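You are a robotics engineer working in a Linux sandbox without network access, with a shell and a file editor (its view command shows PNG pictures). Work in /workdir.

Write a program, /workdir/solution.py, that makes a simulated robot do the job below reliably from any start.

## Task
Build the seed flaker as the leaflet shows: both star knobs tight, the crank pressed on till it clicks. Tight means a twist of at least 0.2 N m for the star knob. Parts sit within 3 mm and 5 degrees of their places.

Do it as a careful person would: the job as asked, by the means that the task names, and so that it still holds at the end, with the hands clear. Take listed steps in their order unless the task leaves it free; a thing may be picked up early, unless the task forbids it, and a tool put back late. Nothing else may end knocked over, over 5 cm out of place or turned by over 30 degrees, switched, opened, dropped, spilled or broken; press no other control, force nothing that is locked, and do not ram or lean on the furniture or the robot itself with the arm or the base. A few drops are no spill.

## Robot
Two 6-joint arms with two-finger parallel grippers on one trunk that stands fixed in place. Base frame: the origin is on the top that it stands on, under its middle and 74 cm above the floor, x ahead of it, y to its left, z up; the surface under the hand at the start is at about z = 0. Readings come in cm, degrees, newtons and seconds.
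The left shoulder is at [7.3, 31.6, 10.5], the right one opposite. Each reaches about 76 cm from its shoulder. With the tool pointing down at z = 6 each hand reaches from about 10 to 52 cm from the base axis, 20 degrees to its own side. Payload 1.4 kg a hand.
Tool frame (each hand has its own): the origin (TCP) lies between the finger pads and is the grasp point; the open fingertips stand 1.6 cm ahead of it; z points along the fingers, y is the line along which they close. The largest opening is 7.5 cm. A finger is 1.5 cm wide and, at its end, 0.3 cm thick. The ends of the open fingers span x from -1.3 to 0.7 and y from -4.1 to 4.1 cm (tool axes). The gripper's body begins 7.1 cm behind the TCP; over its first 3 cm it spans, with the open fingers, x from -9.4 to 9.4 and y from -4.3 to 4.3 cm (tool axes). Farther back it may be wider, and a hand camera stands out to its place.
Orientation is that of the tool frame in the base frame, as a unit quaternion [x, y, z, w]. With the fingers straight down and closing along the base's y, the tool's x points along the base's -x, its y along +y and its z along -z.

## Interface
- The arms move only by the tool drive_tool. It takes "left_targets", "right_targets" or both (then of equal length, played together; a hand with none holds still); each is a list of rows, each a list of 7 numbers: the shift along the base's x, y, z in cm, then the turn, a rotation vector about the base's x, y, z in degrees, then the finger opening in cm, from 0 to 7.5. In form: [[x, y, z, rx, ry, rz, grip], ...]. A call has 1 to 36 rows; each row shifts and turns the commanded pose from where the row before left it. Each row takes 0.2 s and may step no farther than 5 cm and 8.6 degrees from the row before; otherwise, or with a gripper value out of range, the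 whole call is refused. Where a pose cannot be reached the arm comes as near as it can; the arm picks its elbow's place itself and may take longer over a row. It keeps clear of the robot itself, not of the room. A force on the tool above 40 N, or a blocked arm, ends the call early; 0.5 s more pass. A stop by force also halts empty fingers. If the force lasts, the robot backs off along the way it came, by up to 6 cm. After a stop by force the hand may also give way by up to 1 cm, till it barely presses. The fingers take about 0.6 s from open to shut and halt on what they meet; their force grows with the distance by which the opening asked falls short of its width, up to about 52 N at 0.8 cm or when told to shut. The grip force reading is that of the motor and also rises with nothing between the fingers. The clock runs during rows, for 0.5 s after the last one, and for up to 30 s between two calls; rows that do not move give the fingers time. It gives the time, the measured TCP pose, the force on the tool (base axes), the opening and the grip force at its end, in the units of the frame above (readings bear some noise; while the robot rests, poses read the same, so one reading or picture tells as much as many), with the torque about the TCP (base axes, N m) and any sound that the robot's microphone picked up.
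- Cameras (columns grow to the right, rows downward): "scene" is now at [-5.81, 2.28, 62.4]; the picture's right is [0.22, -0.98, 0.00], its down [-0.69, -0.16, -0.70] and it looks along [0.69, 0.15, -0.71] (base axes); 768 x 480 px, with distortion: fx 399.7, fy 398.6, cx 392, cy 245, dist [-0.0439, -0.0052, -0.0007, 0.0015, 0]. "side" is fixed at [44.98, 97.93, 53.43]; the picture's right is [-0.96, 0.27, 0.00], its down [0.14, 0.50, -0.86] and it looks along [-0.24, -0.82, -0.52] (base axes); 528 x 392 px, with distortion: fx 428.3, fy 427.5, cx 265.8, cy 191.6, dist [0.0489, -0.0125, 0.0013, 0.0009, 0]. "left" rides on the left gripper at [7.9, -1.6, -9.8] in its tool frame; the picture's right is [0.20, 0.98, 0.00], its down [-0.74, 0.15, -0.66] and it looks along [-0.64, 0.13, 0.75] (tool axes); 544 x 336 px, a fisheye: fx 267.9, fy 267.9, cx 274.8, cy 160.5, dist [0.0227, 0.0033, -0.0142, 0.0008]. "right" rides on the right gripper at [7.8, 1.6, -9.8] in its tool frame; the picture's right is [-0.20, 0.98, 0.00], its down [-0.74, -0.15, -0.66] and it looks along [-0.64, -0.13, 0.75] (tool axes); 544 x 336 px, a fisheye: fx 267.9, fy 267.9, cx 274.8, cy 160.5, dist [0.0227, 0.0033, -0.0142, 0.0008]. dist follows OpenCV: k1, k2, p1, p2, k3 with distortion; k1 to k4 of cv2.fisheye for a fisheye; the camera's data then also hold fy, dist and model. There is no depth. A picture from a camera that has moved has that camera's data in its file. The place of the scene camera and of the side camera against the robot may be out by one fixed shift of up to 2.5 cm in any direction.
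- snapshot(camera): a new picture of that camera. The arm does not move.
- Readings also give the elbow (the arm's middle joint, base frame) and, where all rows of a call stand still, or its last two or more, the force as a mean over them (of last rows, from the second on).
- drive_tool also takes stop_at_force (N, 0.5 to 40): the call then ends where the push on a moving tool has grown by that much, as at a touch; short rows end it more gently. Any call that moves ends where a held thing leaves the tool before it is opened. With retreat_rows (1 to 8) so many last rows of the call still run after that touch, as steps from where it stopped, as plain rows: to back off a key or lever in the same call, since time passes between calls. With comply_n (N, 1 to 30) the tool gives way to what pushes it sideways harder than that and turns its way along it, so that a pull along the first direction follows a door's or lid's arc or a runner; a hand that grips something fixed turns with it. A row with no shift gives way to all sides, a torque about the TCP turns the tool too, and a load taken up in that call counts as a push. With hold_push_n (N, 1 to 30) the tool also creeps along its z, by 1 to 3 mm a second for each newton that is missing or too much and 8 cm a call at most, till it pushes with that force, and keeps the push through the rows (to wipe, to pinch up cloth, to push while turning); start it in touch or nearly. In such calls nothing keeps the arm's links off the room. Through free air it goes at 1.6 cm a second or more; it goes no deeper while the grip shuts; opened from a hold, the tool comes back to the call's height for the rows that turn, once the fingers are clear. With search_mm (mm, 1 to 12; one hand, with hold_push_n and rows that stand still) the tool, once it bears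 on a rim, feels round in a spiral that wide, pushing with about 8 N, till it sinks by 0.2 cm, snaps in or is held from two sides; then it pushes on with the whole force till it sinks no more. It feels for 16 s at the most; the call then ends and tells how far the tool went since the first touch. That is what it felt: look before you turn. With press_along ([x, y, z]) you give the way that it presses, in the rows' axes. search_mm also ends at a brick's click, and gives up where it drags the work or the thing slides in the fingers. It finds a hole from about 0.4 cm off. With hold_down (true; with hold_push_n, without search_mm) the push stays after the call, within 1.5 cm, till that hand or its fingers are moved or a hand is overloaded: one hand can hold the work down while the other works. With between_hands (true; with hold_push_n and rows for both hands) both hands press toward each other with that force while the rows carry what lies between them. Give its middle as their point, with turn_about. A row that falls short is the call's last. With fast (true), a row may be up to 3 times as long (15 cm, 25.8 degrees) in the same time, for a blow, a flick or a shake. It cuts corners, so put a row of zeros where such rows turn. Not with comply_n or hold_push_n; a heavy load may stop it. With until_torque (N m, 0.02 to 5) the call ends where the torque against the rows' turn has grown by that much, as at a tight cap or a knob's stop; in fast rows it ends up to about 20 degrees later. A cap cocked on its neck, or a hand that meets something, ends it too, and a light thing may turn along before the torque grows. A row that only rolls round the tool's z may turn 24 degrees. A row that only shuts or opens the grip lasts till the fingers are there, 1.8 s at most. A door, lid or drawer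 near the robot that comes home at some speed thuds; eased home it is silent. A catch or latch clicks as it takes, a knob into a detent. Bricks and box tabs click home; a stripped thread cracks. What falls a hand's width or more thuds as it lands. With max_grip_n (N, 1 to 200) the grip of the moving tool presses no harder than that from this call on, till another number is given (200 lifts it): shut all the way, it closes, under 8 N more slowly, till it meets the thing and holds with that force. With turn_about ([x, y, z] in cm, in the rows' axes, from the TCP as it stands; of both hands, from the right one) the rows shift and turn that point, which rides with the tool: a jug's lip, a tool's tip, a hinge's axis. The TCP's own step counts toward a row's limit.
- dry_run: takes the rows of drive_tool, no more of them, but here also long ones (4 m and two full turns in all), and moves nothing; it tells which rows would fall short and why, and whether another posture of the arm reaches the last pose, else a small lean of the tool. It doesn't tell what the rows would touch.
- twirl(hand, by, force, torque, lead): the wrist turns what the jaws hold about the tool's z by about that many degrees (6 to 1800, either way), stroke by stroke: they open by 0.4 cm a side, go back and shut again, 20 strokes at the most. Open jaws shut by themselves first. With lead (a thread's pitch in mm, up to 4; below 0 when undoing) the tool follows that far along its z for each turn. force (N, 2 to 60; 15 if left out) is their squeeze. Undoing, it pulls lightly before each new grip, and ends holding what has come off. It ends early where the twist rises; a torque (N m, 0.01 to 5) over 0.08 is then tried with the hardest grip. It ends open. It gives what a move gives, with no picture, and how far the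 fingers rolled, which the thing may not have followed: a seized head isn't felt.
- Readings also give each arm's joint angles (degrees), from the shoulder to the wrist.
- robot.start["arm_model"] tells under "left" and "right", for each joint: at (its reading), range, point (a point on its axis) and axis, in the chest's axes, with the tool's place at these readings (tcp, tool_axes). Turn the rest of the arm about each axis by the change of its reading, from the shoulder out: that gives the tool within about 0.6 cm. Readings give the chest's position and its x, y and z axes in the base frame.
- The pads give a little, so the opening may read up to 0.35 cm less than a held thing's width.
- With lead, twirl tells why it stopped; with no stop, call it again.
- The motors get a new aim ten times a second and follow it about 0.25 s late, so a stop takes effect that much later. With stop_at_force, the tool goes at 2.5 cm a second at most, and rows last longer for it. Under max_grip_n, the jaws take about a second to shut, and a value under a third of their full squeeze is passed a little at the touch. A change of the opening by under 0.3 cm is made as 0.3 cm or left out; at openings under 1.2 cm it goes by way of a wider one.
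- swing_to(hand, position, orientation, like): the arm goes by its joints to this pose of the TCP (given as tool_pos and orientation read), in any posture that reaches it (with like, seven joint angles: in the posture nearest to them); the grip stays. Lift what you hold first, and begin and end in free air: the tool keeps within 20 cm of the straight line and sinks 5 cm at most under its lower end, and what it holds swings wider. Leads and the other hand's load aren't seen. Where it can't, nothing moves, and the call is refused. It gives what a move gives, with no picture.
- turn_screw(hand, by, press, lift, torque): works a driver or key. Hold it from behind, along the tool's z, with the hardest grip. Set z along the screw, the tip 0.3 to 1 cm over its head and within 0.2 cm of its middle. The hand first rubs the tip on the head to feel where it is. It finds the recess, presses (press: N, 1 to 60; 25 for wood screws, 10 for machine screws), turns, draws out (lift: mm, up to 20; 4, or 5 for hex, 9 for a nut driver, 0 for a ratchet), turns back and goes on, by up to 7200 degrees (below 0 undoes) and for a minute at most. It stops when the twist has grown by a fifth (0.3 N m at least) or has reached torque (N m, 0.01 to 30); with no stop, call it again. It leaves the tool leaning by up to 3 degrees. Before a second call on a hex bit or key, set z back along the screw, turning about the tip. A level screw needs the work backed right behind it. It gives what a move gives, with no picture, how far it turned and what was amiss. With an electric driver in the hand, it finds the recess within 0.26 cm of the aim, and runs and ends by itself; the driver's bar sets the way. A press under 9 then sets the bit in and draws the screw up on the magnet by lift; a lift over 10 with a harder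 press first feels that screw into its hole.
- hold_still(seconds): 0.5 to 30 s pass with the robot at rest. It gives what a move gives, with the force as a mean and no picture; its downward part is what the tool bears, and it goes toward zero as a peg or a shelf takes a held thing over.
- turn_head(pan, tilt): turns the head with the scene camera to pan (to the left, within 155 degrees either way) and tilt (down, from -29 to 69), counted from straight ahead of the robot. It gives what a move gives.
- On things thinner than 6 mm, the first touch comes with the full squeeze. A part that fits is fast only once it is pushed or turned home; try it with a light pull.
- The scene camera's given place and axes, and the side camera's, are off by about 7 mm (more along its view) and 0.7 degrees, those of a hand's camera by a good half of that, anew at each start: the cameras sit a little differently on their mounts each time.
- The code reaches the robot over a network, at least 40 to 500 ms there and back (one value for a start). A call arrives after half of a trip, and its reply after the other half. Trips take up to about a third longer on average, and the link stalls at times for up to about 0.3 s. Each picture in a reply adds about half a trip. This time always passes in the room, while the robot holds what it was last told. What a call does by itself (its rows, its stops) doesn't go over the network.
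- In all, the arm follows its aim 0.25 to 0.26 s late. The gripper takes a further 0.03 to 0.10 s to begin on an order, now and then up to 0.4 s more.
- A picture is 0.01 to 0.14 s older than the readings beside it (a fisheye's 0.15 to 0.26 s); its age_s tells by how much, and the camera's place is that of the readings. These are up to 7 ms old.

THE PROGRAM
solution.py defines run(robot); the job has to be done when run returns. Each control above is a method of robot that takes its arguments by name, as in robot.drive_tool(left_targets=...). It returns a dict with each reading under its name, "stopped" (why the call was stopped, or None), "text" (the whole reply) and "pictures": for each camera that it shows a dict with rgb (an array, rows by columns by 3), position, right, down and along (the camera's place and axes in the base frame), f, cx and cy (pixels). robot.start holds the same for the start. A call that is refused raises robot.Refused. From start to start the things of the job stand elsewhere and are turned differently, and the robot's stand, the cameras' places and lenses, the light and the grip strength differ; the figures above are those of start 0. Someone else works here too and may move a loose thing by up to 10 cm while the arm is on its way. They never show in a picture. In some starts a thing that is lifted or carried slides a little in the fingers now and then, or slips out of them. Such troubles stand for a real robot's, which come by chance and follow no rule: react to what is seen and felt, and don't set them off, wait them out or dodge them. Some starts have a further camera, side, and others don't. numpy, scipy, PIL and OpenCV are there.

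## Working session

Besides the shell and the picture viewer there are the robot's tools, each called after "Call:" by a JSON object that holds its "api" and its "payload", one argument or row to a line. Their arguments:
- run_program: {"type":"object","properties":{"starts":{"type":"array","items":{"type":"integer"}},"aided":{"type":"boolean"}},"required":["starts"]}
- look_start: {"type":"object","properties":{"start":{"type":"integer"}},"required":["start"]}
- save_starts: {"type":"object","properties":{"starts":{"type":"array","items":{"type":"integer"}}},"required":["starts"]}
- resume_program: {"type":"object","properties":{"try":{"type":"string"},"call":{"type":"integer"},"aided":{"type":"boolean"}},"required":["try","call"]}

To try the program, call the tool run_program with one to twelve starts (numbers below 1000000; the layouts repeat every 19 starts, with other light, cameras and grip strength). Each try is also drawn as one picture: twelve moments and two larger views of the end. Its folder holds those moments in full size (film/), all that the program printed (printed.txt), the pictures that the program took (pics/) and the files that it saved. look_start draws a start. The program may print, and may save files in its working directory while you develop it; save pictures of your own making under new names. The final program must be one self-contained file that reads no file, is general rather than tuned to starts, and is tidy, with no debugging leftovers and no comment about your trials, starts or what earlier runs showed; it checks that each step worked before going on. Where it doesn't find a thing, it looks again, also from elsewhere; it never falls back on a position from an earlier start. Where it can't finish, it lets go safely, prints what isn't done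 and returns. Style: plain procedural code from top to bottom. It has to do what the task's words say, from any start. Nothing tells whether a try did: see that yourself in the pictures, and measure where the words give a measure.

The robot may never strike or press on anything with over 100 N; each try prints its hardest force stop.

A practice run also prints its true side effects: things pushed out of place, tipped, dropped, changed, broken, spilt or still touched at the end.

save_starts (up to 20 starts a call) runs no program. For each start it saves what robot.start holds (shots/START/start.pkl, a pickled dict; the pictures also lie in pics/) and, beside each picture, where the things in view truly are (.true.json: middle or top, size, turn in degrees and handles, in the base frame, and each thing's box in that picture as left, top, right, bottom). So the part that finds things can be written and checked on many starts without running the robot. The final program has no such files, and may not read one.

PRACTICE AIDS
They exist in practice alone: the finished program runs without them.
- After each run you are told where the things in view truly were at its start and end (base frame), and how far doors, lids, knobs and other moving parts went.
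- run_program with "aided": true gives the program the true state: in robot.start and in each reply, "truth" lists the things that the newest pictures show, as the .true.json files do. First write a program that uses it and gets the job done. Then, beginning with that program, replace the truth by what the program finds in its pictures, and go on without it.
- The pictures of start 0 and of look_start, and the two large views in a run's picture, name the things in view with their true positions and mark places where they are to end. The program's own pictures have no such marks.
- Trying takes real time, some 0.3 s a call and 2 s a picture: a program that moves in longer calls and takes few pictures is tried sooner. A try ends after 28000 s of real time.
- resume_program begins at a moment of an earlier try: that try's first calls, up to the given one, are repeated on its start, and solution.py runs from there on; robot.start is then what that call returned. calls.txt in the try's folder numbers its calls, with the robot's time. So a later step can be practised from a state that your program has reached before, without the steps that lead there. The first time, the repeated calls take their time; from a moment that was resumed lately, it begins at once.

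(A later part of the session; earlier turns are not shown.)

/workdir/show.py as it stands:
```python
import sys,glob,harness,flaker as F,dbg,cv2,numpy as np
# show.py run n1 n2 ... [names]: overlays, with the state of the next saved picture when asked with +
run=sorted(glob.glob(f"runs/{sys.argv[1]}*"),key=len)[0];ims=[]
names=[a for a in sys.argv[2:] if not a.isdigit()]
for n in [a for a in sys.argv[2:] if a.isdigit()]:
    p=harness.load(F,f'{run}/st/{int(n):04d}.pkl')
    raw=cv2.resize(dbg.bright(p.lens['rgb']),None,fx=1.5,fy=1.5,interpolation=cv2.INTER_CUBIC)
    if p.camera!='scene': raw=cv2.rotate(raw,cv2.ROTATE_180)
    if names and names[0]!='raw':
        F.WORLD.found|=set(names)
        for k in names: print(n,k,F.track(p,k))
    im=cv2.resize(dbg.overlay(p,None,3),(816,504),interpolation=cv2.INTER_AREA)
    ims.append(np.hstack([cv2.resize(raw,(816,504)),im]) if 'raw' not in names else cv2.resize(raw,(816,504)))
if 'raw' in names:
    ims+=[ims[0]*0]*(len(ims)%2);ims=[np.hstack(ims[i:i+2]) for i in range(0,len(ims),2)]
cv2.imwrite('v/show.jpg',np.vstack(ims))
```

Call:
{"api": "run_program", "payload": {
  "starts": [2,3,4,5,7,9]
}}

```text
start 2: the program ran to its end; ended at 1926 s after 859 calls; force stops 0; side effects: none; picture: runs/036_start2/film.png
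truly, at the start (base frame, cm): flaker foot middle [40.0, 16.9, 1.3], turned 80.0 degrees; flaker side middle [43.3, 45.8, 7.0], turned -89.0 degrees; guard panel middle [40.6, 55.5, 3.4], turned -89.0 degrees; bearing block middle [31.9, 44.1, 1.9], turned -89.0 degrees; bearing block middle [25.9, 43.9, 1.9], turned -89.0 degrees; flaker side middle [43.5, 39.3, 7.0], turned 91.0 degrees; guard panel middle [46.1, 55.6, 3.4], turned -89.0 degrees; bearing block middle [32.0, 38.3, 1.9], turned -89.0 degrees; bearing block middle [26.0, 38.1, 1.9], turned -89.0 degrees; long roller middle [26.5, -4.4, 2.0], turned 0.0 degrees; short roller middle [33.2, -3.0, 2.0], turned 0.0 degrees; flaker top middle [29.1, 54.5, 1.9], turned -89.0 degrees; seed hopper middle [45.1, -24.7, 3.9], turned 32.0 degrees; hopper lid middle [34.8, -22.0, 2.1], turned -90.0 degrees; flake drawer middle [44.4, -11.0, 2.2], turned -90.0 degrees; star knob middle [26.0, -17.5, 1.2], turned -90.0 degrees
truly, at the end (base frame, cm): flaker foot middle [29.7, 15.9, 1.3], turned -86.0 degrees; flaker side middle [29.4, 19.9, 7.6], turned -86.0 degrees; guard panel middle [33.6, 16.2, 9.4], turned 94.0 degrees; bearing block middle [27.8, 19.8, 10.9], turned -86.0 degrees; bearing block middle [28.4, 11.9, 10.9], turned -87.0 degrees; flaker side middle [30.0, 12.0, 7.6], turned 93.0 degrees; guard panel middle [25.9, 15.7, 9.4], turned 94.0 degrees; bearing block middle [31.1, 20.1, 10.9], turned -86.0 degrees; bearing block middle [31.7, 12.1, 10.9], turned -87.0 degrees; long roller middle [28.2, 14.5, 9.0], turned -176.0 degrees; short roller middle [31.4, 16.1, 9.0], turned 4.0 degrees; flaker top middle [29.8, 15.9, 13.0], turned -86.0 degrees; seed hopper middle [29.8, 15.9, 16.2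], turned 133.0 degrees; hopper lid middle [29.9, 16.0, 20.7], turned -86.0 degrees; flake drawer middle [28.6, 15.9, 4.4], turned -86.0 degrees; star knob middle [29.4, 19.9, 14.3], turned -44.0 degrees
859 calls, wall 2779 cpu 198

start 3: the program ran to its end; ended at 538 s after 203 calls; force stops 0; side effects: none; picture: runs/036_start3/film.png
truly, at the start (base frame, cm): flaker foot middle [41.4, 25.8, 1.3], turned -145.0 degrees; flaker side middle [43.9, 50.4, 7.0], turned -89.0 degrees; guard panel middle [41.1, 60.1, 3.4], turned -89.0 degrees; bearing block middle [32.4, 48.6, 1.9], turned -89.0 degrees; bearing block middle [26.4, 48.5, 1.9], turned -89.0 degrees; flaker side middle [44.1, 43.9, 7.0], turned 91.0 degrees; guard panel middle [46.6, 60.2, 3.4], turned -89.0 degrees; bearing block middle [32.6, 42.8, 1.9], turned -89.0 degrees; bearing block middle [26.6, 42.7, 1.9], turned -89.0 degrees; long roller middle [26.5, -0.1, 2.0], turned 0.0 degrees; short roller middle [33.2, 1.3, 2.0], turned 0.0 degrees; flaker top middle [29.7, 59.0, 1.9], turned -89.0 degrees; seed hopper middle [46.0, -18.1, 3.9], turned -90.0 degrees; hopper lid middle [34.8, -17.7, 2.1], turned -90.0 degrees; flake drawer middle [44.4, -6.6, 2.2], turned -90.0 degrees; star knob middle [26.0, -13.2, 1.2], turned -90.0 degrees
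truly, at the end (base frame, cm): flaker foot middle [31.4, 22.3, 1.3], turned -73.0 degrees; flaker side middle [30.3, 26.1, 7.6], turned -74.0 degrees; guard panel middle [41.1, 60.1, 3.4], turned -89.0 degrees; bearing block middle [32.4, 48.6, 1.9], turned -89.0 degrees; bearing block middle [26.4, 48.5, 1.9], turned -89.0 degrees; flaker side middle [32.6, 18.4, 7.6], turned 107.0 degrees; guard panel middle [46.6, 60.2, 3.4], turned -89.0 degrees; bearing block middle [31.9, 26.6, 10.9], turned -74.0 degrees; bearing block middle [34.4, 44.1, 1.2], turned -115.0 degrees; long roller middle [30.3, 20.5, 9.0], turned 17.0 degrees; short roller middle [33.1, 22.7, 9.0], turned 17.0 degrees; flaker top middle [29.7, 59.0, 1.9], turned -89.0 degrees; seed hopper middle [46.0, -18.1, 3.9], turned -90.0 degrees; hopper lid middle [34.8, -17.7, 2.1], turned -90.0 degrees; flake drawer middle [44.4, -6.6, 2.2], turned -90.0 degrees; star knob middle [26.0, -13.2, 1.2], turned -90.0 degrees
,**k);r.check(a[0] if a else step.__name__)
    ~~~^^^^^^^^^^^^^
  File "/workdir/frozen/f232228.py", line 2236, in persist
    return step(*arguments)
  File "/workdir/frozen/f232228.py", line 2199, in fit
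    hand, i = held_for(name) or fetch(name, seat_goals(name))
                                ~~~~~^^^^^^^^^^^^^^^^^^^^^^^^
  File "/workdir/frozen/f232228.py", line 1780, in fetch
    look_for(name)
    ~~~~~~~~^^^^^^
  File "/workdir/harness.py", line 69, in look_for
    if len(fails)>=LOST: raise RuntimeError('lost')
                         ^^^^^^^^^^^^^^^^^^^^^^^^^^
RuntimeError: lost

203 calls, wall 680 cpu 122

start 4: the program ran to its end; ended at 2151 s after 1042 calls; force stops 0; side effects: none; picture: runs/036_start4/film.png
truly, at the start (base frame, cm): flaker foot middle [39.6, 23.2, 1.3], turned 81.0 degrees; flaker side middle [43.6, 50.4, 7.0], turned -88.0 degrees; guard panel middle [40.8, 60.0, 3.4], turned -88.0 degrees; bearing block middle [32.2, 48.5, 1.9], turned -88.0 degrees; bearing block middle [26.2, 48.3, 1.9], turned -88.0 degrees; flaker side middle [43.8, 44.0, 7.0], turned 92.0 degrees; guard panel middle [46.3, 60.1, 3.4], turned -88.0 degrees; bearing block middle [32.4, 42.6, 1.9], turned -88.0 degrees; bearing block middle [26.4, 42.4, 1.9], turned -88.0 degrees; long roller middle [26.5, 0.6, 2.0], turned 0.0 degrees; short roller middle [33.2, 2.0, 2.0], turned 0.0 degrees; flaker top middle [29.4, 58.9, 1.9], turned -88.0 degrees; seed hopper middle [46.0, -17.5, 3.9], turned -90.0 degrees; hopper lid middle [34.8, -17.0, 2.1], turned -90.0 degrees; flake drawer middle [44.4, -6.0, 2.2], turned -90.0 degrees; star knob middle [26.0, -12.5, 1.2], turned -90.0 degrees
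truly, at the end (base frame, cm): flaker foot middle [31.6, 22.9, 1.3], turned -69.0 degrees; flaker side middle [30.0, 26.7, 7.6], turned -69.0 degrees; guard panel middle [35.2, 24.3, 9.4], turned 112.0 degrees; bearing block middle [28.5, 26.1, 10.9], turned -69.0 degrees; bearing block middle [31.6, 18.5, 10.9], turned -69.0 degrees; flaker side middle [33.1, 19.2, 7.6], turned 111.0 degrees; guard panel middle [27.9, 21.6, 9.4], turned 112.0 degrees; bearing block middle [31.6, 27.3, 10.9], turned -68.0 degrees; bearing block middle [34.6, 19.8, 10.9], turned -69.0 degrees; long roller middle [30.6, 21.0, 9.0], turned -158.0 degrees; short roller middle [33.1, 23.5, 9.0], turned 22.0 degrees; flaker top middle [31.6, 22.9, 13.0], turned -69.0 degrees; seed hopper middle [31.6, 22.9, 16.2], turned -68.0 degrees; hopper lid middle [31.7, 22.8, 20.7], turned -70.0 degrees; flake drawer middle [30.4, 22.7, 4.4], turned -69.0 degrees; star knob middle [30.0, 26.7, 14.3], turned -91.0 degrees
1042 calls, wall 3364 cpu 217

start 5: the program ran to its end; ended at 764 s after 298 calls; force stops 0; side effects: none; picture: runs/036_start5/film.png
truly, at the start (base frame, cm): flaker foot middle [40.6, 15.4, 1.3], turned -165.0 degrees; flaker side middle [43.4, 45.9, 7.0], turned -88.0 degrees; guard panel middle [40.5, 55.5, 3.4], turned -88.0 degrees; bearing block middle [31.9, 44.0, 1.9], turned -88.0 degrees; bearing block middle [25.9, 43.7, 1.9], turned -88.0 degrees; flaker side middle [43.6, 39.4, 7.0], turned 92.0 degrees; guard panel middle [46.0, 55.7, 3.4], turned -88.0 degrees; bearing block middle [32.1, 38.2, 1.9], turned -88.0 degrees; bearing block middle [26.1, 38.0, 1.9], turned -88.0 degrees; long roller middle [26.5, -4.4, 2.0],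 turned 0.0 degrees; short roller middle [33.2, -3.0, 2.0], turned 0.0 degrees; flaker top middle [29.1, 54.4, 1.9], turned -88.0 degrees; seed hopper middle [48.3, -21.1, 3.9], turned 158.0 degrees; hopper lid middle [34.8, -22.0, 2.1], turned -90.0 degrees; flake drawer middle [44.4, -11.0, 2.2], turned -90.0 degrees; star knob middle [26.0, -17.5, 1.2], turned -90.0 degrees
truly, at the end (base frame, cm): flaker foot middle [30.7, 16.7, 1.3], turned -84.0 degrees; flaker side middle [30.4, 20.7, 7.6], turned -84.0 degrees; guard panel middle [40.5, 55.5, 3.4], turned -88.0 degrees; bearing block middle [31.9, 44.0, 1.9], turned -88.0 degrees; bearing block middle [25.9, 43.7, 1.9], turned -88.0 degrees; flaker side middle [31.2, 12.7, 7.6], turned 96.0 degrees; guard panel middle [46.0, 55.7, 3.4], turned -88.0 degrees; bearing block middle [32.0, 20.8, 11.0], turned -84.0 degrees; bearing block middle [34.1, 39.6, 1.2], turned -97.0 degrees; long roller middle [29.2, 15.1, 9.0], turned 6.0 degrees; short roller middle [32.5, 16.9, 9.0], turned -174.0 degrees; flaker top middle [29.1, 54.4, 1.9], turned -88.0 degrees; seed hopper middle [48.4, -21.1, 3.9], turned 157.0 degrees; hopper lid middle [34.9, -22.0, 2.1], turned -90.0 degrees; flake drawer middle [44.5, -11.0, 2.2], turned -90.0 degrees; star knob middle [26.1, -17.5, 1.2], turned -90.0 degrees
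,**k);r.check(a[0] if a else step.__name__)
    ~~~^^^^^^^^^^^^^
  File "/workdir/frozen/f232228.py", line 2236, in persist
    return step(*arguments)
  File "/workdir/frozen/f232228.py", line 2199, in fit
    hand, i = held_for(name) or fetch(name, seat_goals(name))
                                ~~~~~^^^^^^^^^^^^^^^^^^^^^^^^
  File "/workdir/frozen/f232228.py", line 1780, in fetch
    look_for(name)
    ~~~~~~~~^^^^^^
  File "/workdir/harness.py", line 69, in look_for
    if len(fails)>=LOST: raise RuntimeError('lost')
                         ^^^^^^^^^^^^^^^^^^^^^^^^^^
RuntimeError: lost

298 calls, wall 888 cpu 124

start 7: the program ran to its end; ended at 1772 s after 726 calls; force stops 0; side effects: none; picture: runs/036_start7/film.png
truly, at the start (base frame, cm): flaker foot middle [39.8, 24.5, 1.3], turned -174.0 degrees; flaker side middle [43.9, 51.3, 7.0], turned -90.0 degrees; guard panel middle [41.4, 61.1, 3.4], turned -90.0 degrees; bearing block middle [32.4, 49.8, 1.9], turned -90.0 degrees; bearing block middle [26.4, 49.8, 1.9], turned -90.0 degrees; flaker side middle [43.9, 44.8, 7.0], turned 90.0 degrees; guard panel middle [46.9, 61.1, 3.4], turned -90.0 degrees; bearing block middle [32.4, 44.0, 1.9], turned -90.0 degrees; bearing block middle [26.4, 44.0, 1.9], turned -90.0 degrees; long roller middle [26.5, 0.6, 2.0], turned 0.0 degrees; short roller middle [33.2, 2.0, 2.0], turned 0.0 degrees; flaker top middle [29.9, 60.3, 1.9], turned -90.0 degrees; seed hopper middle [49.4, -15.9, 3.9], turned -173.0 degrees; hopper lid middle [34.8, -17.0, 2.1], turned -90.0 degrees; flake drawer middle [44.4, -6.0, 2.2], turned -90.0 degrees; star knob middle [26.0, -12.5, 1.2], turned -90.0 degrees
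truly, at the end (base frame, cm): flaker foot middle [33.3, 23.6, 1.3], turned -71.0 degrees; flaker side middle [32.0, 27.4, 7.6], turned -71.0 degrees; guard panel middle [37.0, 24.9, 9.4], turned 110.0 degrees; bearing block middle [30.4, 26.8, 10.9], turned -71.0 degrees; bearing block middle [33.1, 19.3, 10.9], turned -71.0 degrees; flaker side middle [34.6, 19.9, 7.6], turned 109.0 degrees; guard panel middle [29.6, 22.4, 9.4], turned 110.0 degrees; bearing block middle [33.5, 27.9, 10.9], turned -71.0 degrees; bearing block middle [36.2, 20.4, 10.9], turned -71.0 degrees; long roller middle [32.2, 21.7, 9.0], turned -160.0 degrees; short roller middle [34.9, 24.2, 9.0], turned 20.0 degrees; flaker top middle [33.3, 23.5, 13.0], turned -70.0 degrees; seed hopper middle [33.4, 23.6, 16.2], turned -154.0 degrees; hopper lid middle [33.4, 23.5, 20.7], turned -41.0 degrees; flake drawer middle [32.2, 23.3, 4.4], turned -71.0 degrees; star knob middle [32.0, 27.4, 14.3], turned -20.0 degrees
726 calls, wall 2302 cpu 174

start 9: the program ran to its end; ended at 1348 s after 575 calls; force stops 0; side effects: none; picture: runs/036_start9/film.png
truly, at the start (base frame, cm): flaker foot middle [39.4, 22.0, 1.3], turned 95.0 degrees; flaker side middle [43.5, 45.8, 7.0], turned -86.0 degrees; guard panel middle [40.4, 55.3, 3.4], turned -86.0 degrees; bearing block middle [32.1, 43.6, 1.9], turned -86.0 degrees; bearing block middle [26.1, 43.2, 1.9], turned -86.0 degrees; flaker side middle [43.9, 39.3, 7.0], turned 94.0 degrees; guard panel middle [45.9, 55.7, 3.4], turned -86.0 degrees; bearing block middle [32.5, 37.8, 1.9], turned -86.0 degrees; bearing block middle [26.5, 37.4, 1.9], turned -86.0 degrees; long roller middle [26.5, -4.4, 2.0],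 turned 0.0 degrees; short roller middle [33.2, -3.0, 2.0], turned 0.0 degrees; flaker top middle [29.0, 53.9, 1.9], turned -86.0 degrees; seed hopper middle [47.6, -21.2, 3.9], turned -14.0 degrees; hopper lid middle [34.8, -22.0, 2.1], turned -90.0 degrees; flake drawer middle [44.4, -11.0, 2.2], turned -90.0 degrees; star knob middle [35.4, -13.5, 1.2], turned 68.0 degrees
truly, at the end (base frame, cm): flaker foot middle [27.7, 15.9, 1.3], turned -84.0 degrees; flaker side middle [27.3, 19.9, 7.6], turned -84.0 degrees; guard panel middle [31.6, 16.3, 9.4], turned 96.0 degrees; bearing block middle [26.5, 11.7, 10.9], turned -85.0 degrees; bearing block middle [25.7, 19.7, 10.9], turned -85.0 degrees; flaker side middle [28.1, 11.9, 7.6], turned 96.0 degrees; guard panel middle [23.9, 15.6, 9.4], turned 95.0 degrees; bearing block middle [29.7, 12.1, 10.9], turned -85.0 degrees; bearing block middle [28.9, 20.1, 10.9], turned -85.0 degrees; long roller middle [26.3, 14.4, 9.0], turned 6.0 degrees; short roller middle [29.3, 16.1, 9.0], turned 6.0 degrees; flaker top middle [41.2, 13.4, 0.5], turned -81.0 degrees; seed hopper middle [47.6, -21.2, 3.9], turned -14.0 degrees; hopper lid middle [34.8, -22.0, 2.1], turned -90.0 degrees; flake drawer middle [44.4, -11.0, 2.2], turned -90.0 degrees; star knob middle [35.4, -13.5, 1.2], turned 68.0 degrees
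Gave up: no hand can bring the top to its place. Not fitted: top, knob 1, knob 2, crank, drawer, hopper, lid.
575 calls, wall 1626 cpu 204
```

View /workdir/runs/036_start7/film.png

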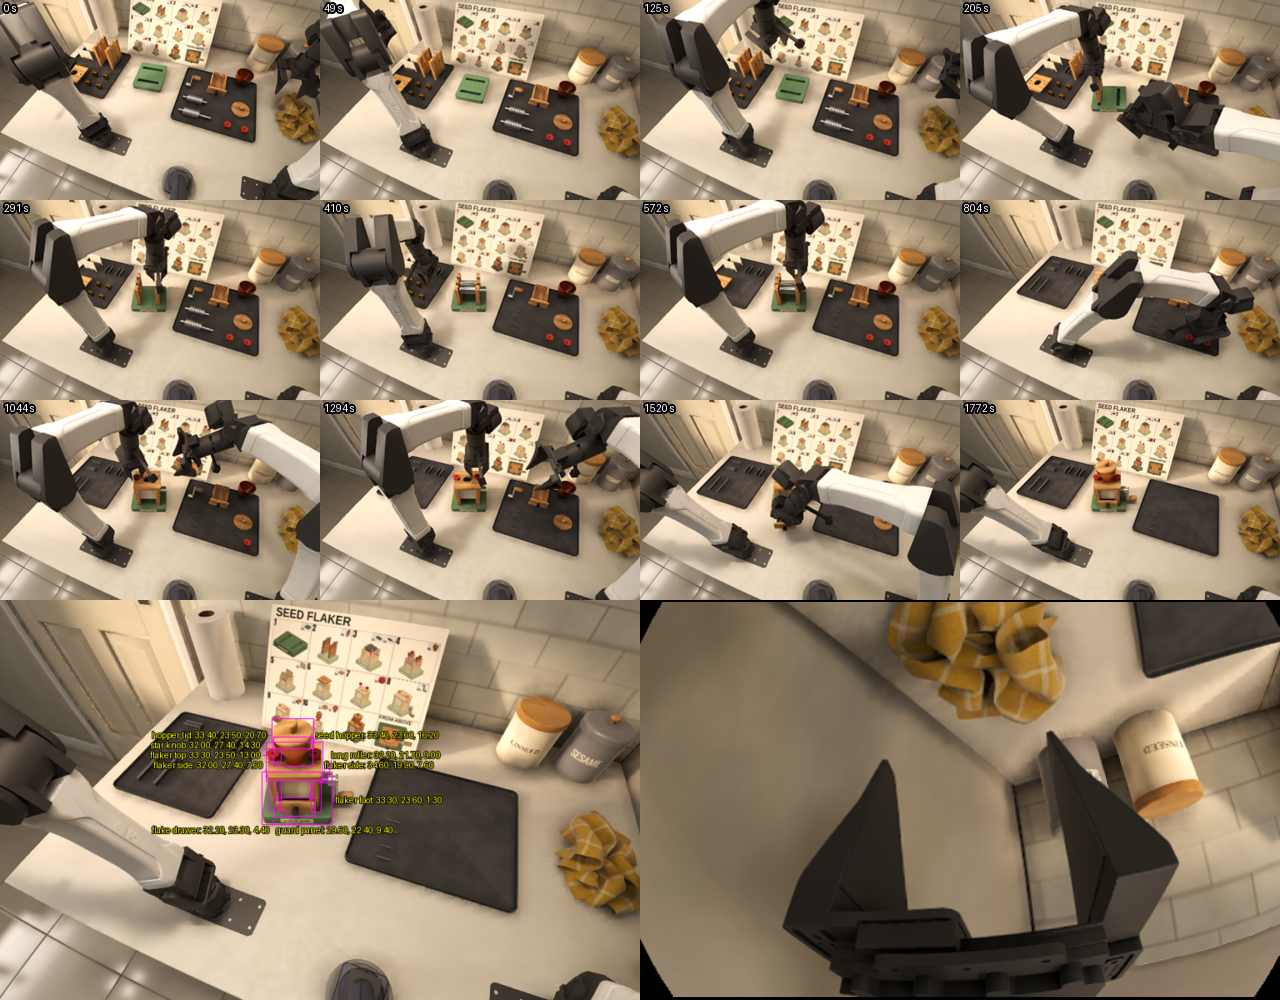

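```bash
cd /workdir; for s in 2 3 4 5 7 9; do echo "== $s"; grep -h "TROUBLE\|CHECK" runs/036_start$s/log.txt | grep -v "CHECK t[0-9]" | sed 's/CHECK //;s/; the commanded.*//' | cut -c1-120 | tr '\n' ';'; echo; done
```

```text
== 2
19 survey;51 slide_foot;76 side 1;96 side 2;120 short roller;143 long roller;166 block 1;190 block 2;212 block 3;240 block 4;266 panel 1;305 panel 2;326 top;449 knob 1;467 TROUBLE the knob 2 isn't where it was;660 knob 2;704 crank;759 TROUBLE the drawer doesn't go in;804 drawer;828 hopper;829 TROUBLE the left arm finds no clear way;856 lid;859 clear_away;
== 3
47 survey;63 slide_foot;86 side 1;107 side 2;131 short roller;152 long roller;175 block 1;177 TROUBLE the block 2 isn't where it was;203 crash;203 TROUBLE crash  ~~~~~^^^^^^^^^^^^^^^^^^^^^^^^   File "/workdir/frozen/f232228.py", line 1780, in fetch     look_for(n;
== 4
21 survey;53 slide_foot;76 side 1;99 side 2;124 short roller;147 long roller;167 block 1;190 block 2;217 block 3;238 block 4;258 panel 1;282 panel 2;306 top;447 knob 1;600 knob 2;637 crank;718 TROUBLE the drawer doesn't go in;787 TROUBLE the drawer doesn't go in;846 TROUBLE the drawer doesn't go in;906 TROUBLE the drawer doesn't go in;979 drawer;1018 hopper;1040 lid;1042 clear_away;
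== 5
39 survey;55 slide_foot;56 TROUBLE the left arm was stopped on its way: left hand out of reach, approached as far as the arm can;81 side 1;127 side 2;153 short roller;165 TROUBLE the fingers didn't close well on the long roller;181 TROUBLE the fingers didn't close well on the long roller;197 TROUBLE the fingers didn't close well on the long roller;213 TROUBLE the fingers didn't close well on the long roller;252 long roller;270 block 1;272 TROUBLE the block 2 isn't where it was;298 crash;298 TROUBLE crash  ~~~~~^^^^^^^^^^^^^^^^^^^^^^^^   File "/workdir/frozen/f232228.py", line 1780, in fetch     look_for(n;
== 7
38 survey;54 slide_foot;81 side 1;103 side 2;126 short roller;149 long roller;173 block 1;196 block 2;218 block 3;242 block 4;269 panel 1;300 panel 2;323 top;446 knob 1;573 knob 2;576 TROUBLE the crank isn't where it was;620 crank;647 drawer;653 TROUBLE the right arm was stopped on its way: stopped in row 7 (right hand): the held thing left the tool;684 hopper;689 TROUBLE the lid isn't where it was;723 lid;726 clear_away;
== 9
20 survey;55 slide_foot;79 side 1;105 side 2;130 short roller;164 long roller;189 block 1;215 block 2;236 block 3;259 block 4;365 TROUBLE the panel 1 doesn't go in;405 panel 1;503 panel 2;518 TROUBLE the right arm was stopped on its way: stopped in row 26 (left hand): the held thing left the tool;545 TROUBLE no hand can bring the top to its place;552 TROUBLE no hand can bring the top to its place;559 TROUBLE no hand can bring the top to its place;566 TROUBLE no hand can bring the top to its place;573 TROUBLE no hand can bring the top to its place;575 clear_away;
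```

```bash
cd /workdir; W=200 ./lg 036_start3 152 160; grep -n "block 2\|block 1" runs/036_start3/log.txt | awk -F: '{print $2}' | awk '$1>40 && $1<180' | cut -c1-60 | head -20 | tr '\n' ';'; python3 show.py 036_start3 154 177
```

```text
152 pic right |foot q0.70 c0.88 s0 a19 |foot wide q0.70 c0.88 s0 a19 |side 2 q0.75 c0.98 s2 a40 |side 1 q0.76 c0.60 s0 a21 |long roller q0.57 c0.86 s1 a14 |long roller wide q0.77 c0.84 s4 a13 
152 seated long roller [Y, Y] [-0.03 0.03 -0.18 0. 0.58 0.67] [-0.04 0.05 -0.16 0. 0.6 0.7 ]
152 CHECK long roller
152 TIME wall 536 robot 338 cpu 96
153 l36} t=402 ([33.03, 43.73, 12.4], [-0.4, 0.9, 3.5], 5.17) 
154 l11} t=405 ([32.5, 43.15, 6.35], [0.4, 0.2, 0.5], 5.17) 
155 pic left |block 1 q0.75 c0.93 s4 a47 
155 over block 1 [-0.23 -0.09 -0.16 0.29 0.1 1.62]
156 l9} t=407 ([32.4, 43.2, 6.22], [0.3, -0.2, 1.5], 5.17) 
157 pic left |block 1 q0.78 c0.96 s2 a44 
157 over block 1 [-0.14 -0.06 -0.02 -0.06 0.16 0.6 ]
158 l8} t=410 ([32.35, 43.18, 3.77], [0.1, -0.6, 1.7], 3.67) 
159 l1} t=411 ([32.32, 43.2, 3.68], [0.5, 0.2, 2.1], 1.99) 
159 at block 1 [-0.04 -0.06 -0.07 -0.16 -0.05 0.43] 1.99
160 l5} t=412 ([32.16, 43.07, 6.63], [0.2, -1.1, -1.1], 1.99) 
41     block 2  q0.89 c0.87 s0 a8 ;47     block 2  q0.73 c0.98 s0 a17 ;155     block 1  q0.75 c0.93 s4 a47 ;155 over block 1 [-0.23 -0.09 -0.16  0.29  0.1   1.62];157     block 1  q0.78 c0.96 s2 a44 ;157 over block 1 [-0.14 -0.06 -0.02 -0.06  0.16  0.6 ];159 at block 1 [-0.04 -0.06 -0.07 -0.16 -0.05  0.43] 1.99;162     block 1  q0.82 c0.98 s9 a39 ;164     block 1  q0.61 c0.84 s5 a20 ;164     block 1 wide q0.73 c0.95 s0 a20 ;164 {'foot';167     block 1  q0.73 c0.98 s10 a37 ;167 {'foot';168     block 1  q0.82 c0.60 s0 a11 ;168 {'foot';168 line block 1 0.12 [-0.54  0.7   0.  ] [0.77 0.24 0.72] [;169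 line block 1 0.06 [ 0.15 -0.01  0.  ] [0.17 0.15 0.19] [;170 entered block 1 0.67 [-0.21  0.87  0.  ] [0.32 0.36 0.32;171 home block 1 -0.00 [0.42 0.09 0.  ];174     block 1  q0.75 c0.68 s1 a39 ;Traceback (most recent call last):
  File "/workdir/show.py", line 6, in <module>
    p=harness.load(F,f'{run}/st/{int(n):04d}.pkl')
  File "/workdir/harness.py", line 51, in load
    camera,raw,st=pickle.load(open(fn,'rb'));raw['rgb']=cv2.imdecode(raw['rgb'],1);vars(F.WORLD).update(st)
                              ~~~~^^^^^^^^^
FileNotFoundError: [Errno 2] No such file or directory: 'runs/036_start3/st/0154.pkl'
```

View /workdir/v/show.jpg

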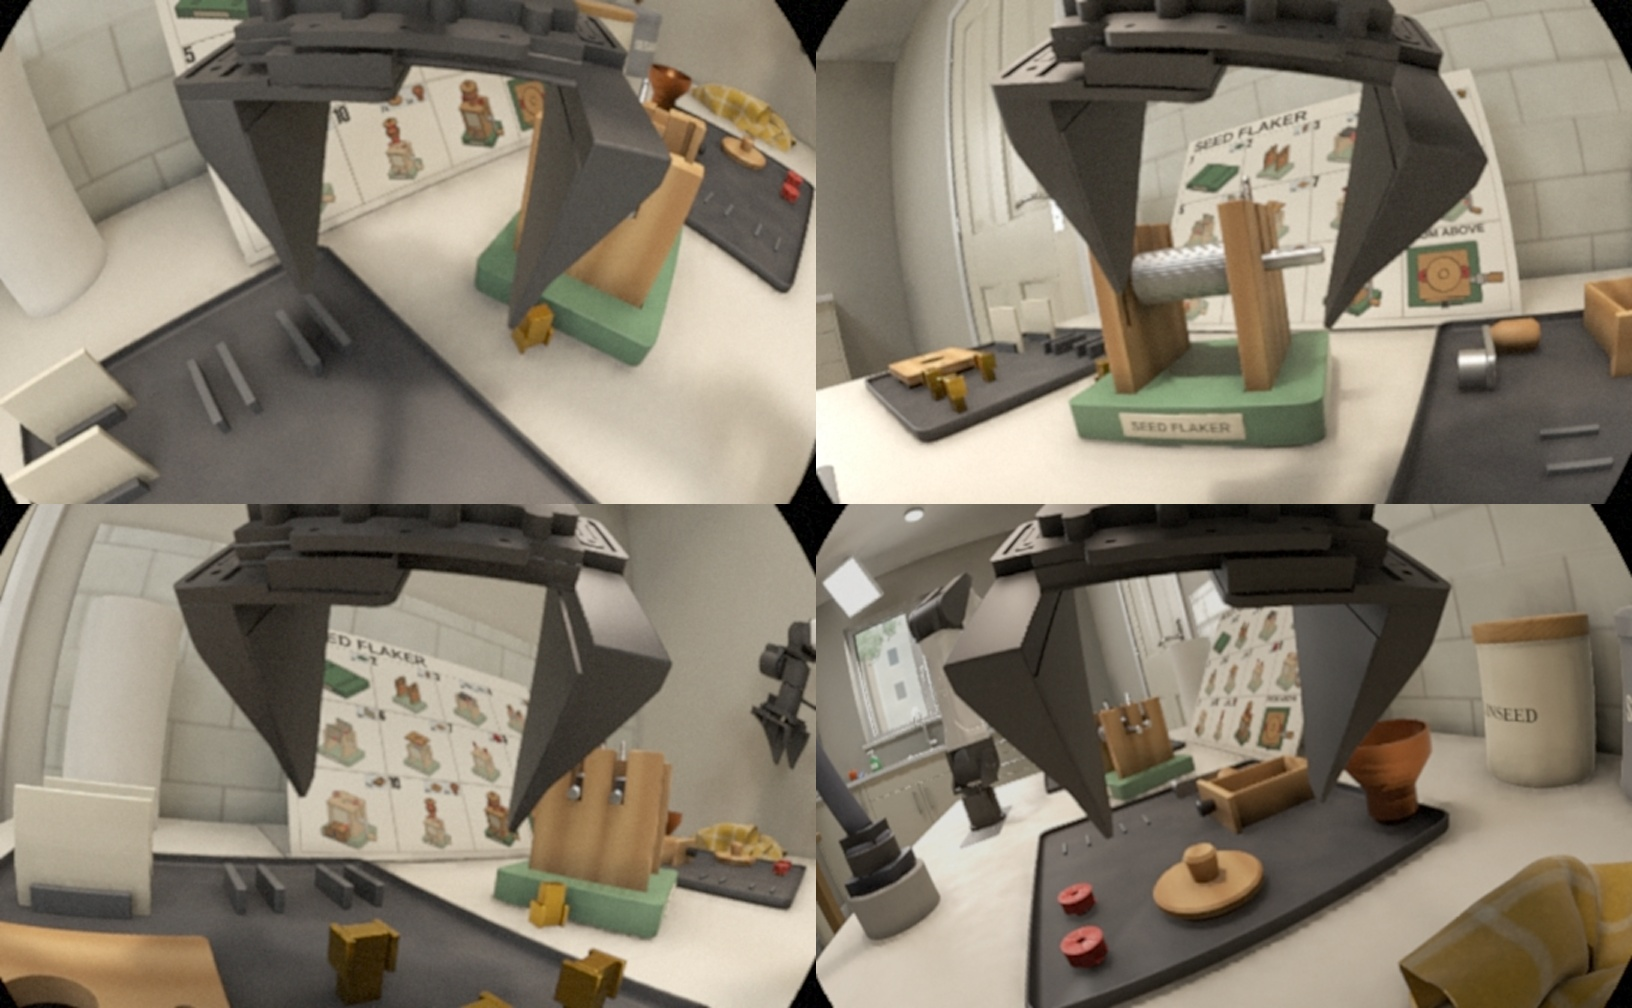

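```bash
cd /workdir; python3 show.py 036_start3 raw 155 157 162 177 && W=150 ./lg 036_start3 160 162 && W=150 ./lg 036_start3 175 177
```

```text
160 l5} t=412 ([32.16, 43.07, 6.63], [0.2, -1.1, -1.1], 1.99) 
161 l32} t=420 ([31.92, 26.34, 17.39], [-0.5, -0.8, 1.1], 1.99) 
162 pic left |foot q0.99 c0.80 s0 a3 |side 1 q0.75 c0.81 s3 a34 |side 2 q0.82 c0.71 s4 a47 |block 1 q0.82 c0.98 s9 a39 

175 pic right |foot q0.94 c0.80 s1 a8 |side 2 q0.80 c0.87 s2 a50 |side 1 q0.78 c0.60 s0 a35 |block 1 q0.57 c0.81 s0 a22 |block 1 wide q0.59 c0.72 s1 a
175 seated block 1 [Y, Y] [-0.01 0.03 -0.04 -0.04 -0.19 -0.06] [ 0.02 0.01 -0.02 -0.04 -0.19 -0.33]
175 CHECK block 1
175 TIME wall 594 robot 390 cpu 103
176 l22} t=452 ([26.27, 43.11, 6.27], [0.8, -1.1, 1.4], 5.21) 
177 pic left |block 2 q0.00 c0.02 s0 a44 BAD |block 2 wide q0.14 c0.02 s16 a46 BAD
177 TROUBLE the block 2 isn't where it was
177 CHECK t177
```

View /workdir/v/show.jpg

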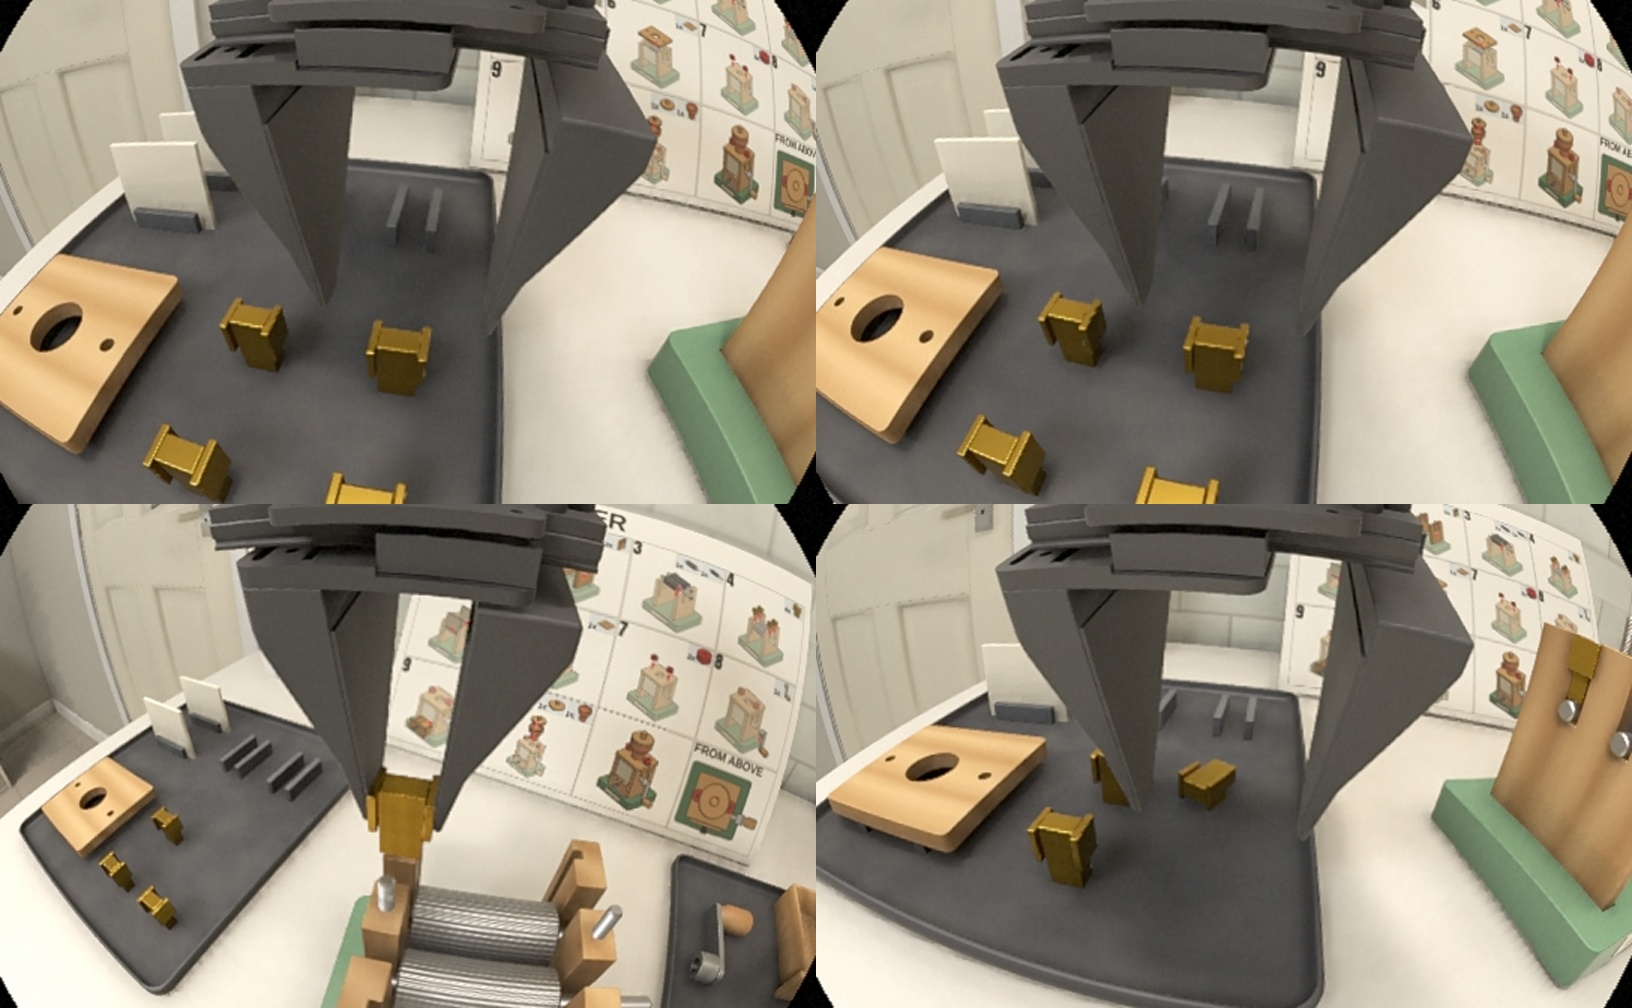

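```bash
cd /workdir; W=170 ./lg 036_start2 462 476 | grep -v ' [lr][0-9]*} .*) $'; W=170 ./lg 036_start7 574 586| grep -v ' [lr][0-9]*} .*) $';  W=170 ./lg 036_start7 650 664| grep -v ' [lr][0-9]*} .*) $'; W=170 ./lg 036_start7 686 700| grep -v ' [lr][0-9]*} .*) $'; W=170 ./lg 036_start5 271 272; grep "look for" runs/036_start[357]/log.txt | awk '$1 ~ /:[0-9][0-9]$/' | cut -c12-120 | grep -v False
```

```text
467 pic left |knob 2 q0.16 c0.07 s2 a30 BAD |knob 2 wide q0.45 c0.07 s11 a30 BAD
467 TROUBLE the knob 2 isn't where it was
467 CHECK t467
473 pic left |top q0.89 c0.87 s4 a30 |foot q0.85 c0.77 s0 a8 |side 2 q0.60 c0.84 s1 a13 |drawer q0.73 c0.98 s5 a14 |lid q0.68 c0.97 s0 a13 |lid wide q0.70 c0.97 s0 a13 
473 look for knob 2 [17.93 0.03] False False
475 pic left |top q0.81 c0.30 s2 a7 |drawer q0.70 c0.86 s2 a14 |drawer wide q0.72 c0.81 s0 a14 |lid q0.64 c0.97 s0 a20 |lid wide q0.64 c0.97 s0 a20 |knob 2 q0.91 c0.96 s0
475 look for knob 2 [17.93 0.03] 3.468319145904101 [18.57 6.54 0. 0.01 -0.01 0. ]

576 pic left |crank q0.26 c0.16 s1 a38 BAD |crank wide q0.41 c0.11 s6 a37 BAD
576 TROUBLE the crank isn't where it was
576 CHECK t576
582 pic left |foot q0.76 c0.71 s2 a23 |drawer q0.69 c0.93 s3 a39 |drawer wide q0.69 c0.93 s2 a39 |side 2 q0.57 c0.86 s1 a22 |side 2 wide q0.62 c0.86 s3 a22 |side 1 q0.49 
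582 look for crank [42.13 5.19] False False
584 pic left |drawer q0.69 c0.98 s0 a10 |drawer wide q0.68 c0.98 s0 a10 |hopper q0.69 c0.86 s1 a18 |hopper wide q0.73 c0.83 s0 a17 |crank q0.67 c0.91 s1 a36 |crank wide q
584 look for crank [42.13 5.19] 1.6081636555958303 [ 36.64 9.12 1.49 -0.1 -0.24 -90.4 ]
586 pic left |crank q0.74 c0.90 s3 a36 
586 over crank [ 0.01 0.12 0.12 -0.14 0.13 -0.31]

651 at hopper [ 0.12 -0.03 -0.28 0.31 -0.26 0.3 ] 0.38
653 r24} t=1572 ([34.08, -5.55, 11.72], [0.1, 0.5, 1.4], 0.0) stopped in row 7 (right hand): the held thing left the tool; the commanded pose is now the measured one {'st
653 TROUBLE the right arm was stopped on its way: stopped in row 7 (right hand): the held thing left the tool; the commanded pose is now the measured one
653 CHECK t653
658 pic right |foot q0.62 c0.66 s1 a18 |foot wide q0.69 c0.66 s1 a14 |side 2 q0.81 c0.76 s0 a11 |side 1 q0.95 c0.87 s0 a7 |drawer q0.72 c0.68 s1 a20 |drawer wide q0.73 c0
658 look for hopper [36.51 -3.84] False False
660 pic right |top q0.77 c0.58 s2 a14 |side 2 q0.70 c0.92 s2 a13 |crank q0.83 c0.95 s3 a33 |short roller q0.81 c0.12 s0 a4 |lid q0.78 c0.98 s3 a24 |block 4 q0.66 c0.31 s1
660 look for hopper [36.51 -3.84] 3.10860452963784 [39.94 -8.23 0.38 0.01 -0.1 0.01]
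664 pic left |hopper q0.70 c0.65 s11 a29 |hopper wide q0.77 c0.69 s5 a29 
664 over hopper [-0.2 0.31 -0.03 -0.48 -0.14 -0.53]

687 pic left |lid q0.57 c0.98 s1 a32 |lid wide q0.58 c0.98 s1 a32 
687 over lid [ 0.01 0.31 -0.26 -0.34 -0.06 -0.75]
689 pic left |lid q0.54 c0.98 s2 a32 BAD |lid wide q0.55 c0.98 s0 a32 
689 TROUBLE the lid isn't where it was
689 CHECK t689
694 pic right |crank q0.86 c0.92 s2 a15 
694 look for lid [ 33.9 -16.65] False False
696 pic right |foot q0.71 c0.54 s1 a15 |side 2 q0.66 c0.97 s2 a8 |drawer q0.72 c0.97 s0 a8 |crank q0.79 c0.96 s0 a13 |block 4 q0.58 c0.98 s0 a6 |block 2 q0.60 c0.98 s0 a1
696 look for lid [ 33.9 -16.65] 2.1089994337817277 [ 33.84 -16.69 0.43 0.02 -0.03 0.02]
700 pic left |lid q0.56 c0.97 s2 a32 |lid wide q0.58 c0.97 s1 a33 
700 over lid [-0.39 0.03 -0.26 -0.13 -0.3 -0.05]

271 l29} t=682 ([26.07, 37.71, 5.59], [-0.3, -1.0, 1.5], 5.1) 
272 pic left |block 2 q0.03 c0.02 s0 a40 BAD |block 2 wide q0.16 c0.03 s21 a39 BAD
272 TROUBLE the block 2 isn't where it was
272 CHECK t272
art3/log.txt:23 look for side 1 [45.08 60.96] 4.463190151407767 [ 44.17  49.84   0.39   0.16   0.2  -89.07]
art3/log.txt:39 look for side 2 [34.   51.55] 4.910044252376372 [44.32 43.31  0.39  0.06 -0.09 91.11]
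art3/log.txt:43 look for panel 1 [42.43 58.77] 1.6963202362234124 [41.54 59.54  0.39  0.   -0.1  91.24]
art3/log.txt:47 look for panel 2 [41.37 59.52] 1.031335302969247 [47.04 59.67  0.38 -0.05  0.01 91.48]
art5/log.txt:23 look for block 3 [26.1  46.77] 0.6556397229178175 [25.32 43.72  0.4  -0.01 -0.03 93.6 ]
art5/log.txt:39 look for block 4 [32.75 47.6 ] 0.6806538144896754 [31.39 43.91  0.39 -0.03 -0.05 98.01]
art7/log.txt:26 look for side 1 [42.   43.59] 2.0531636253956087 [ 42.46  52.24   0.39   0.06  -0.11 -89.61]
art7/log.txt:30 look for side 2 [42.   43.58] 3.0019339596058168 [42.52 45.71  0.39 -0.19  0.06 90.32]
art7/log.txt:34 look for panel 1 [40.15 62.92] 1.5912865329965757 [39.88 61.99  0.4  -0.02 -0.05 90.79]
art7/log.txt:38 look for panel 2 [40.38 61.04] 0.7430890500736439 [45.39 62.03  0.41 -0.06  0.02 89.4 ]
```

```bash
cd /workdir; W=210 ./lg 036_start9 503 522; W=130 ./lg 036_start9 259 320 | grep "line\|entered\|at panel\|home"
```

```text
503 pic right |foot q0.87 c0.96 s1 a18 |side 2 q0.77 c0.98 s1 a34 |side 1 q0.72 c0.87 s0 a13 
503 seated panel 2 [Y, None] [-0.02 0.03 -0.06 -0.11 -0.01 -0.42] [-0.01 0.05 -0.01 -0.11 -0.01 -0.26]
503 CHECK panel 2
503 TIME wall 1398 robot 1151 cpu 149
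504 l31} t=1082 ([29.51, 56.69, 4.99], [1.7, 0.0, 1.6], 6.48) 
505 pic left |top q0.97 c0.98 s4 a54 
505 over top [-0.39 0.17 0.22 0.64 0.35 -0.45]
506 l9} t=1085 ([29.3, 56.85, 5.3], [-0.3, -1.2, 0.6], 6.48) 
507 pic left |top q0.97 c0.98 s1 a53 
507 over top [-0.31 0.28 -0.17 0.02 -0.51 0.11]
508 l9} t=1087 ([29.38, 56.96, 5.27], [0.3, 0.0, 1.6], 6.48) 
509 pic left |top q0.97 c0.98 s3 a53 
509 over top [-0.38 0.43 -0.1 -0.35 -0.31 0.35]
510 l9} t=1090 ([29.39, 56.95, 5.34], [0.6, -0.6, 1.6], 6.48) 
511 pic left |top q0.97 c0.98 s0 a53 
511 over top [-0.4 0.42 -0.18 -0.44 -0.6 0.28]
512 l8} t=1092 ([29.53, 56.97, 3.61], [-0.7, -0.6, 3.8], 4.98) 
513 l1} t=1094 ([29.65, 56.96, 3.74], [-0.8, -0.6, 5.8], 3.44) 
513 at top [-0.73 0.44 -0.52 -0.58 -0.58 0.42] 3.44
514 l5} t=1095 ([29.99, 57.2, 6.84], [-0.5, 0.3, -2.2], 3.44) 
515 r23} t=1100 ([24.51, -37.5, 19.71], [1.1, 1.1, 1.5], 7.5) 
516 l29} t=1107 ([28.29, 20.19, 17.77], [-0.5, -0.4, 0.5], 3.44) 
517 pic left |top q0.93 c0.98 s24 a53 |side 1 q0.75 c0.30 s0 a7 
518 r30} t=1114 ([26.21, 3.65, 22.26], [-0.7, -1.4, -0.3], 7.5) stopped in row 26 (left hand): the held thing left the tool; the commanded pose is now the measured one {'stopped in row 26 (left hand)': 'the hel
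518 TROUBLE the right arm was stopped on its way: stopped in row 26 (left hand): the held thing left the tool; the commanded pose is now the measured one
518 CHECK t518
519 l1} t=1115 ([28.42, 20.1, 17.71], [-0.3, -1.3, 1.4], 1.2) 
520 l31} t=1122 ([-9.21, 69.13, 16.77], [1.0, -2.7, -1.0], 1.2) 
521 r26} t=1128 ([24.62, -37.35, 19.79], [0.6, 0.0, 1.5], 7.5) 
522 l36} t=1136 ([34.88, 31.99, 15.38], [-0.7, 0.9, -0.1], 7.5) 
265 at panel 1 [-0.09 -0.01 -0.17 -0.08 0.01 0.07] 0.29
274 line panel 1 0.47 [0.06 6.03 0. ] [6.14 4.87 2.01] [1. 1. 1. 1. 1. 1.]
275 line panel 1 0.55 [1.64 5.67 0. ] [5.89 5.39 0.64] [ True True True True True True]
276 line panel 1 0.57 [1.79 5.3 0. ] [5.41 4.92 0.51] [ True True True True True True]
277 line panel 1 0.60 [1.63 5.7 0. ] [5.8 5.42 0.68] [ True True True True True True]
278 line panel 1 0.65 [1.84 4.9 0. ] [4.96 5.03 0.31] [ True True True True True True]
279 line panel 1 0.62 [2.42 5.77 0. ] [5.92 5.27 0.67] [False True True True False False]
280 line panel 1 0.52 [2.29 5.31 0. ] [5.36 5.03 0.35] [ True True True True True True]
281 line panel 1 0.55 [2.65 5.67 0. ] [5.79 5.48 0.34] [False True True True False False]
282 line panel 1 0.56 [2.21 4.88 0. ] [4.91 4.48 0.45] [False True True True False False]
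283 entered panel 1 -0.54 [2. 4.39 0. ] [0.42 0.31 0.35 2.04 2.44 1.71]
290 line panel 1 0.51 [0.63 6.16 0. ] [6.31 5.44 1.67] [1. 1. 1. 1. 1. 1.]
291 line panel 1 0.46 [1.09 5.44 0. ] [5.52 4.35 1.19] [ True True True True True True]
292 line panel 1 0.48 [0.77 4.68 0. ] [4.78 4.11 0.96] [ True True True True True True]
293 line panel 1 0.51 [2.25 5.01 0. ] [5.05 5.29 0.28] [ True True True True True True]
294 line panel 1 0.44 [2.64 5.03 0. ] [5.1 4.95 0.56] [False True True True False False]
295 line panel 1 0.49 [2.25 4.59 0. ] [4.62 4.61 0.3 ] [ True True True True True True]
296 line panel 1 0.33 [1.34 4.95 0. ] [4.97 4.15 0.84] [False True True True False False]
297 line panel 1 0.42 [1.42 4.45 0. ] [4.46 4.17 0.33] [ True True True True True True]
298 line panel 1 0.53 [1.85 4.44 0. ] [4.57 3.88 0.71] [False True True True False False]
299 entered panel 1 -0.49 [1.67 4.07 0. ] [0.45 0.33 0.38 2.17 2.76 1.77]
306 line panel 1 0.49 [-0.18 6.41 0. ] [6.6 4.73 2.13] [1. 1. 1. 1. 1. 1.]
307 line panel 1 0.45 [1.21 4.15 0. ] [4.32 4.34 0.63] [ True True True True True True]
308 line panel 1 0.59 [1.78 4.2 0. ] [4.33 3.94 0.42] [ True True True True True True]
309 line panel 1 0.45 [1.28 4.33 0. ] [4.38 4.21 0.49] [ True True True True True True]
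310 line panel 1 0.51 [1.13 4.78 0. ] [4.8 4.35 0.71] [ True True True True True True]
311 line panel 1 0.38 [2.12 4.1 0. ] [4.14 4.47 0.39] [ True True True True True True]
312 line panel 1 0.40 [1.88 4.11 0. ] [4.31 3.56 0.77] [ True True True True True True]
313 line panel 1 0.43 [1.03 4.49 0. ] [4.51 3.87 0.66] [ True True True True True True]
314 line panel 1 0.47 [1.57 4.08 0. ] [4.18 4.14 0.17] [ True True True True True True]
315 entered panel 1 -0.46 [1.4 3.67 0. ] [0.45 0.35 0.36 2.36 2.55 1.93]
```

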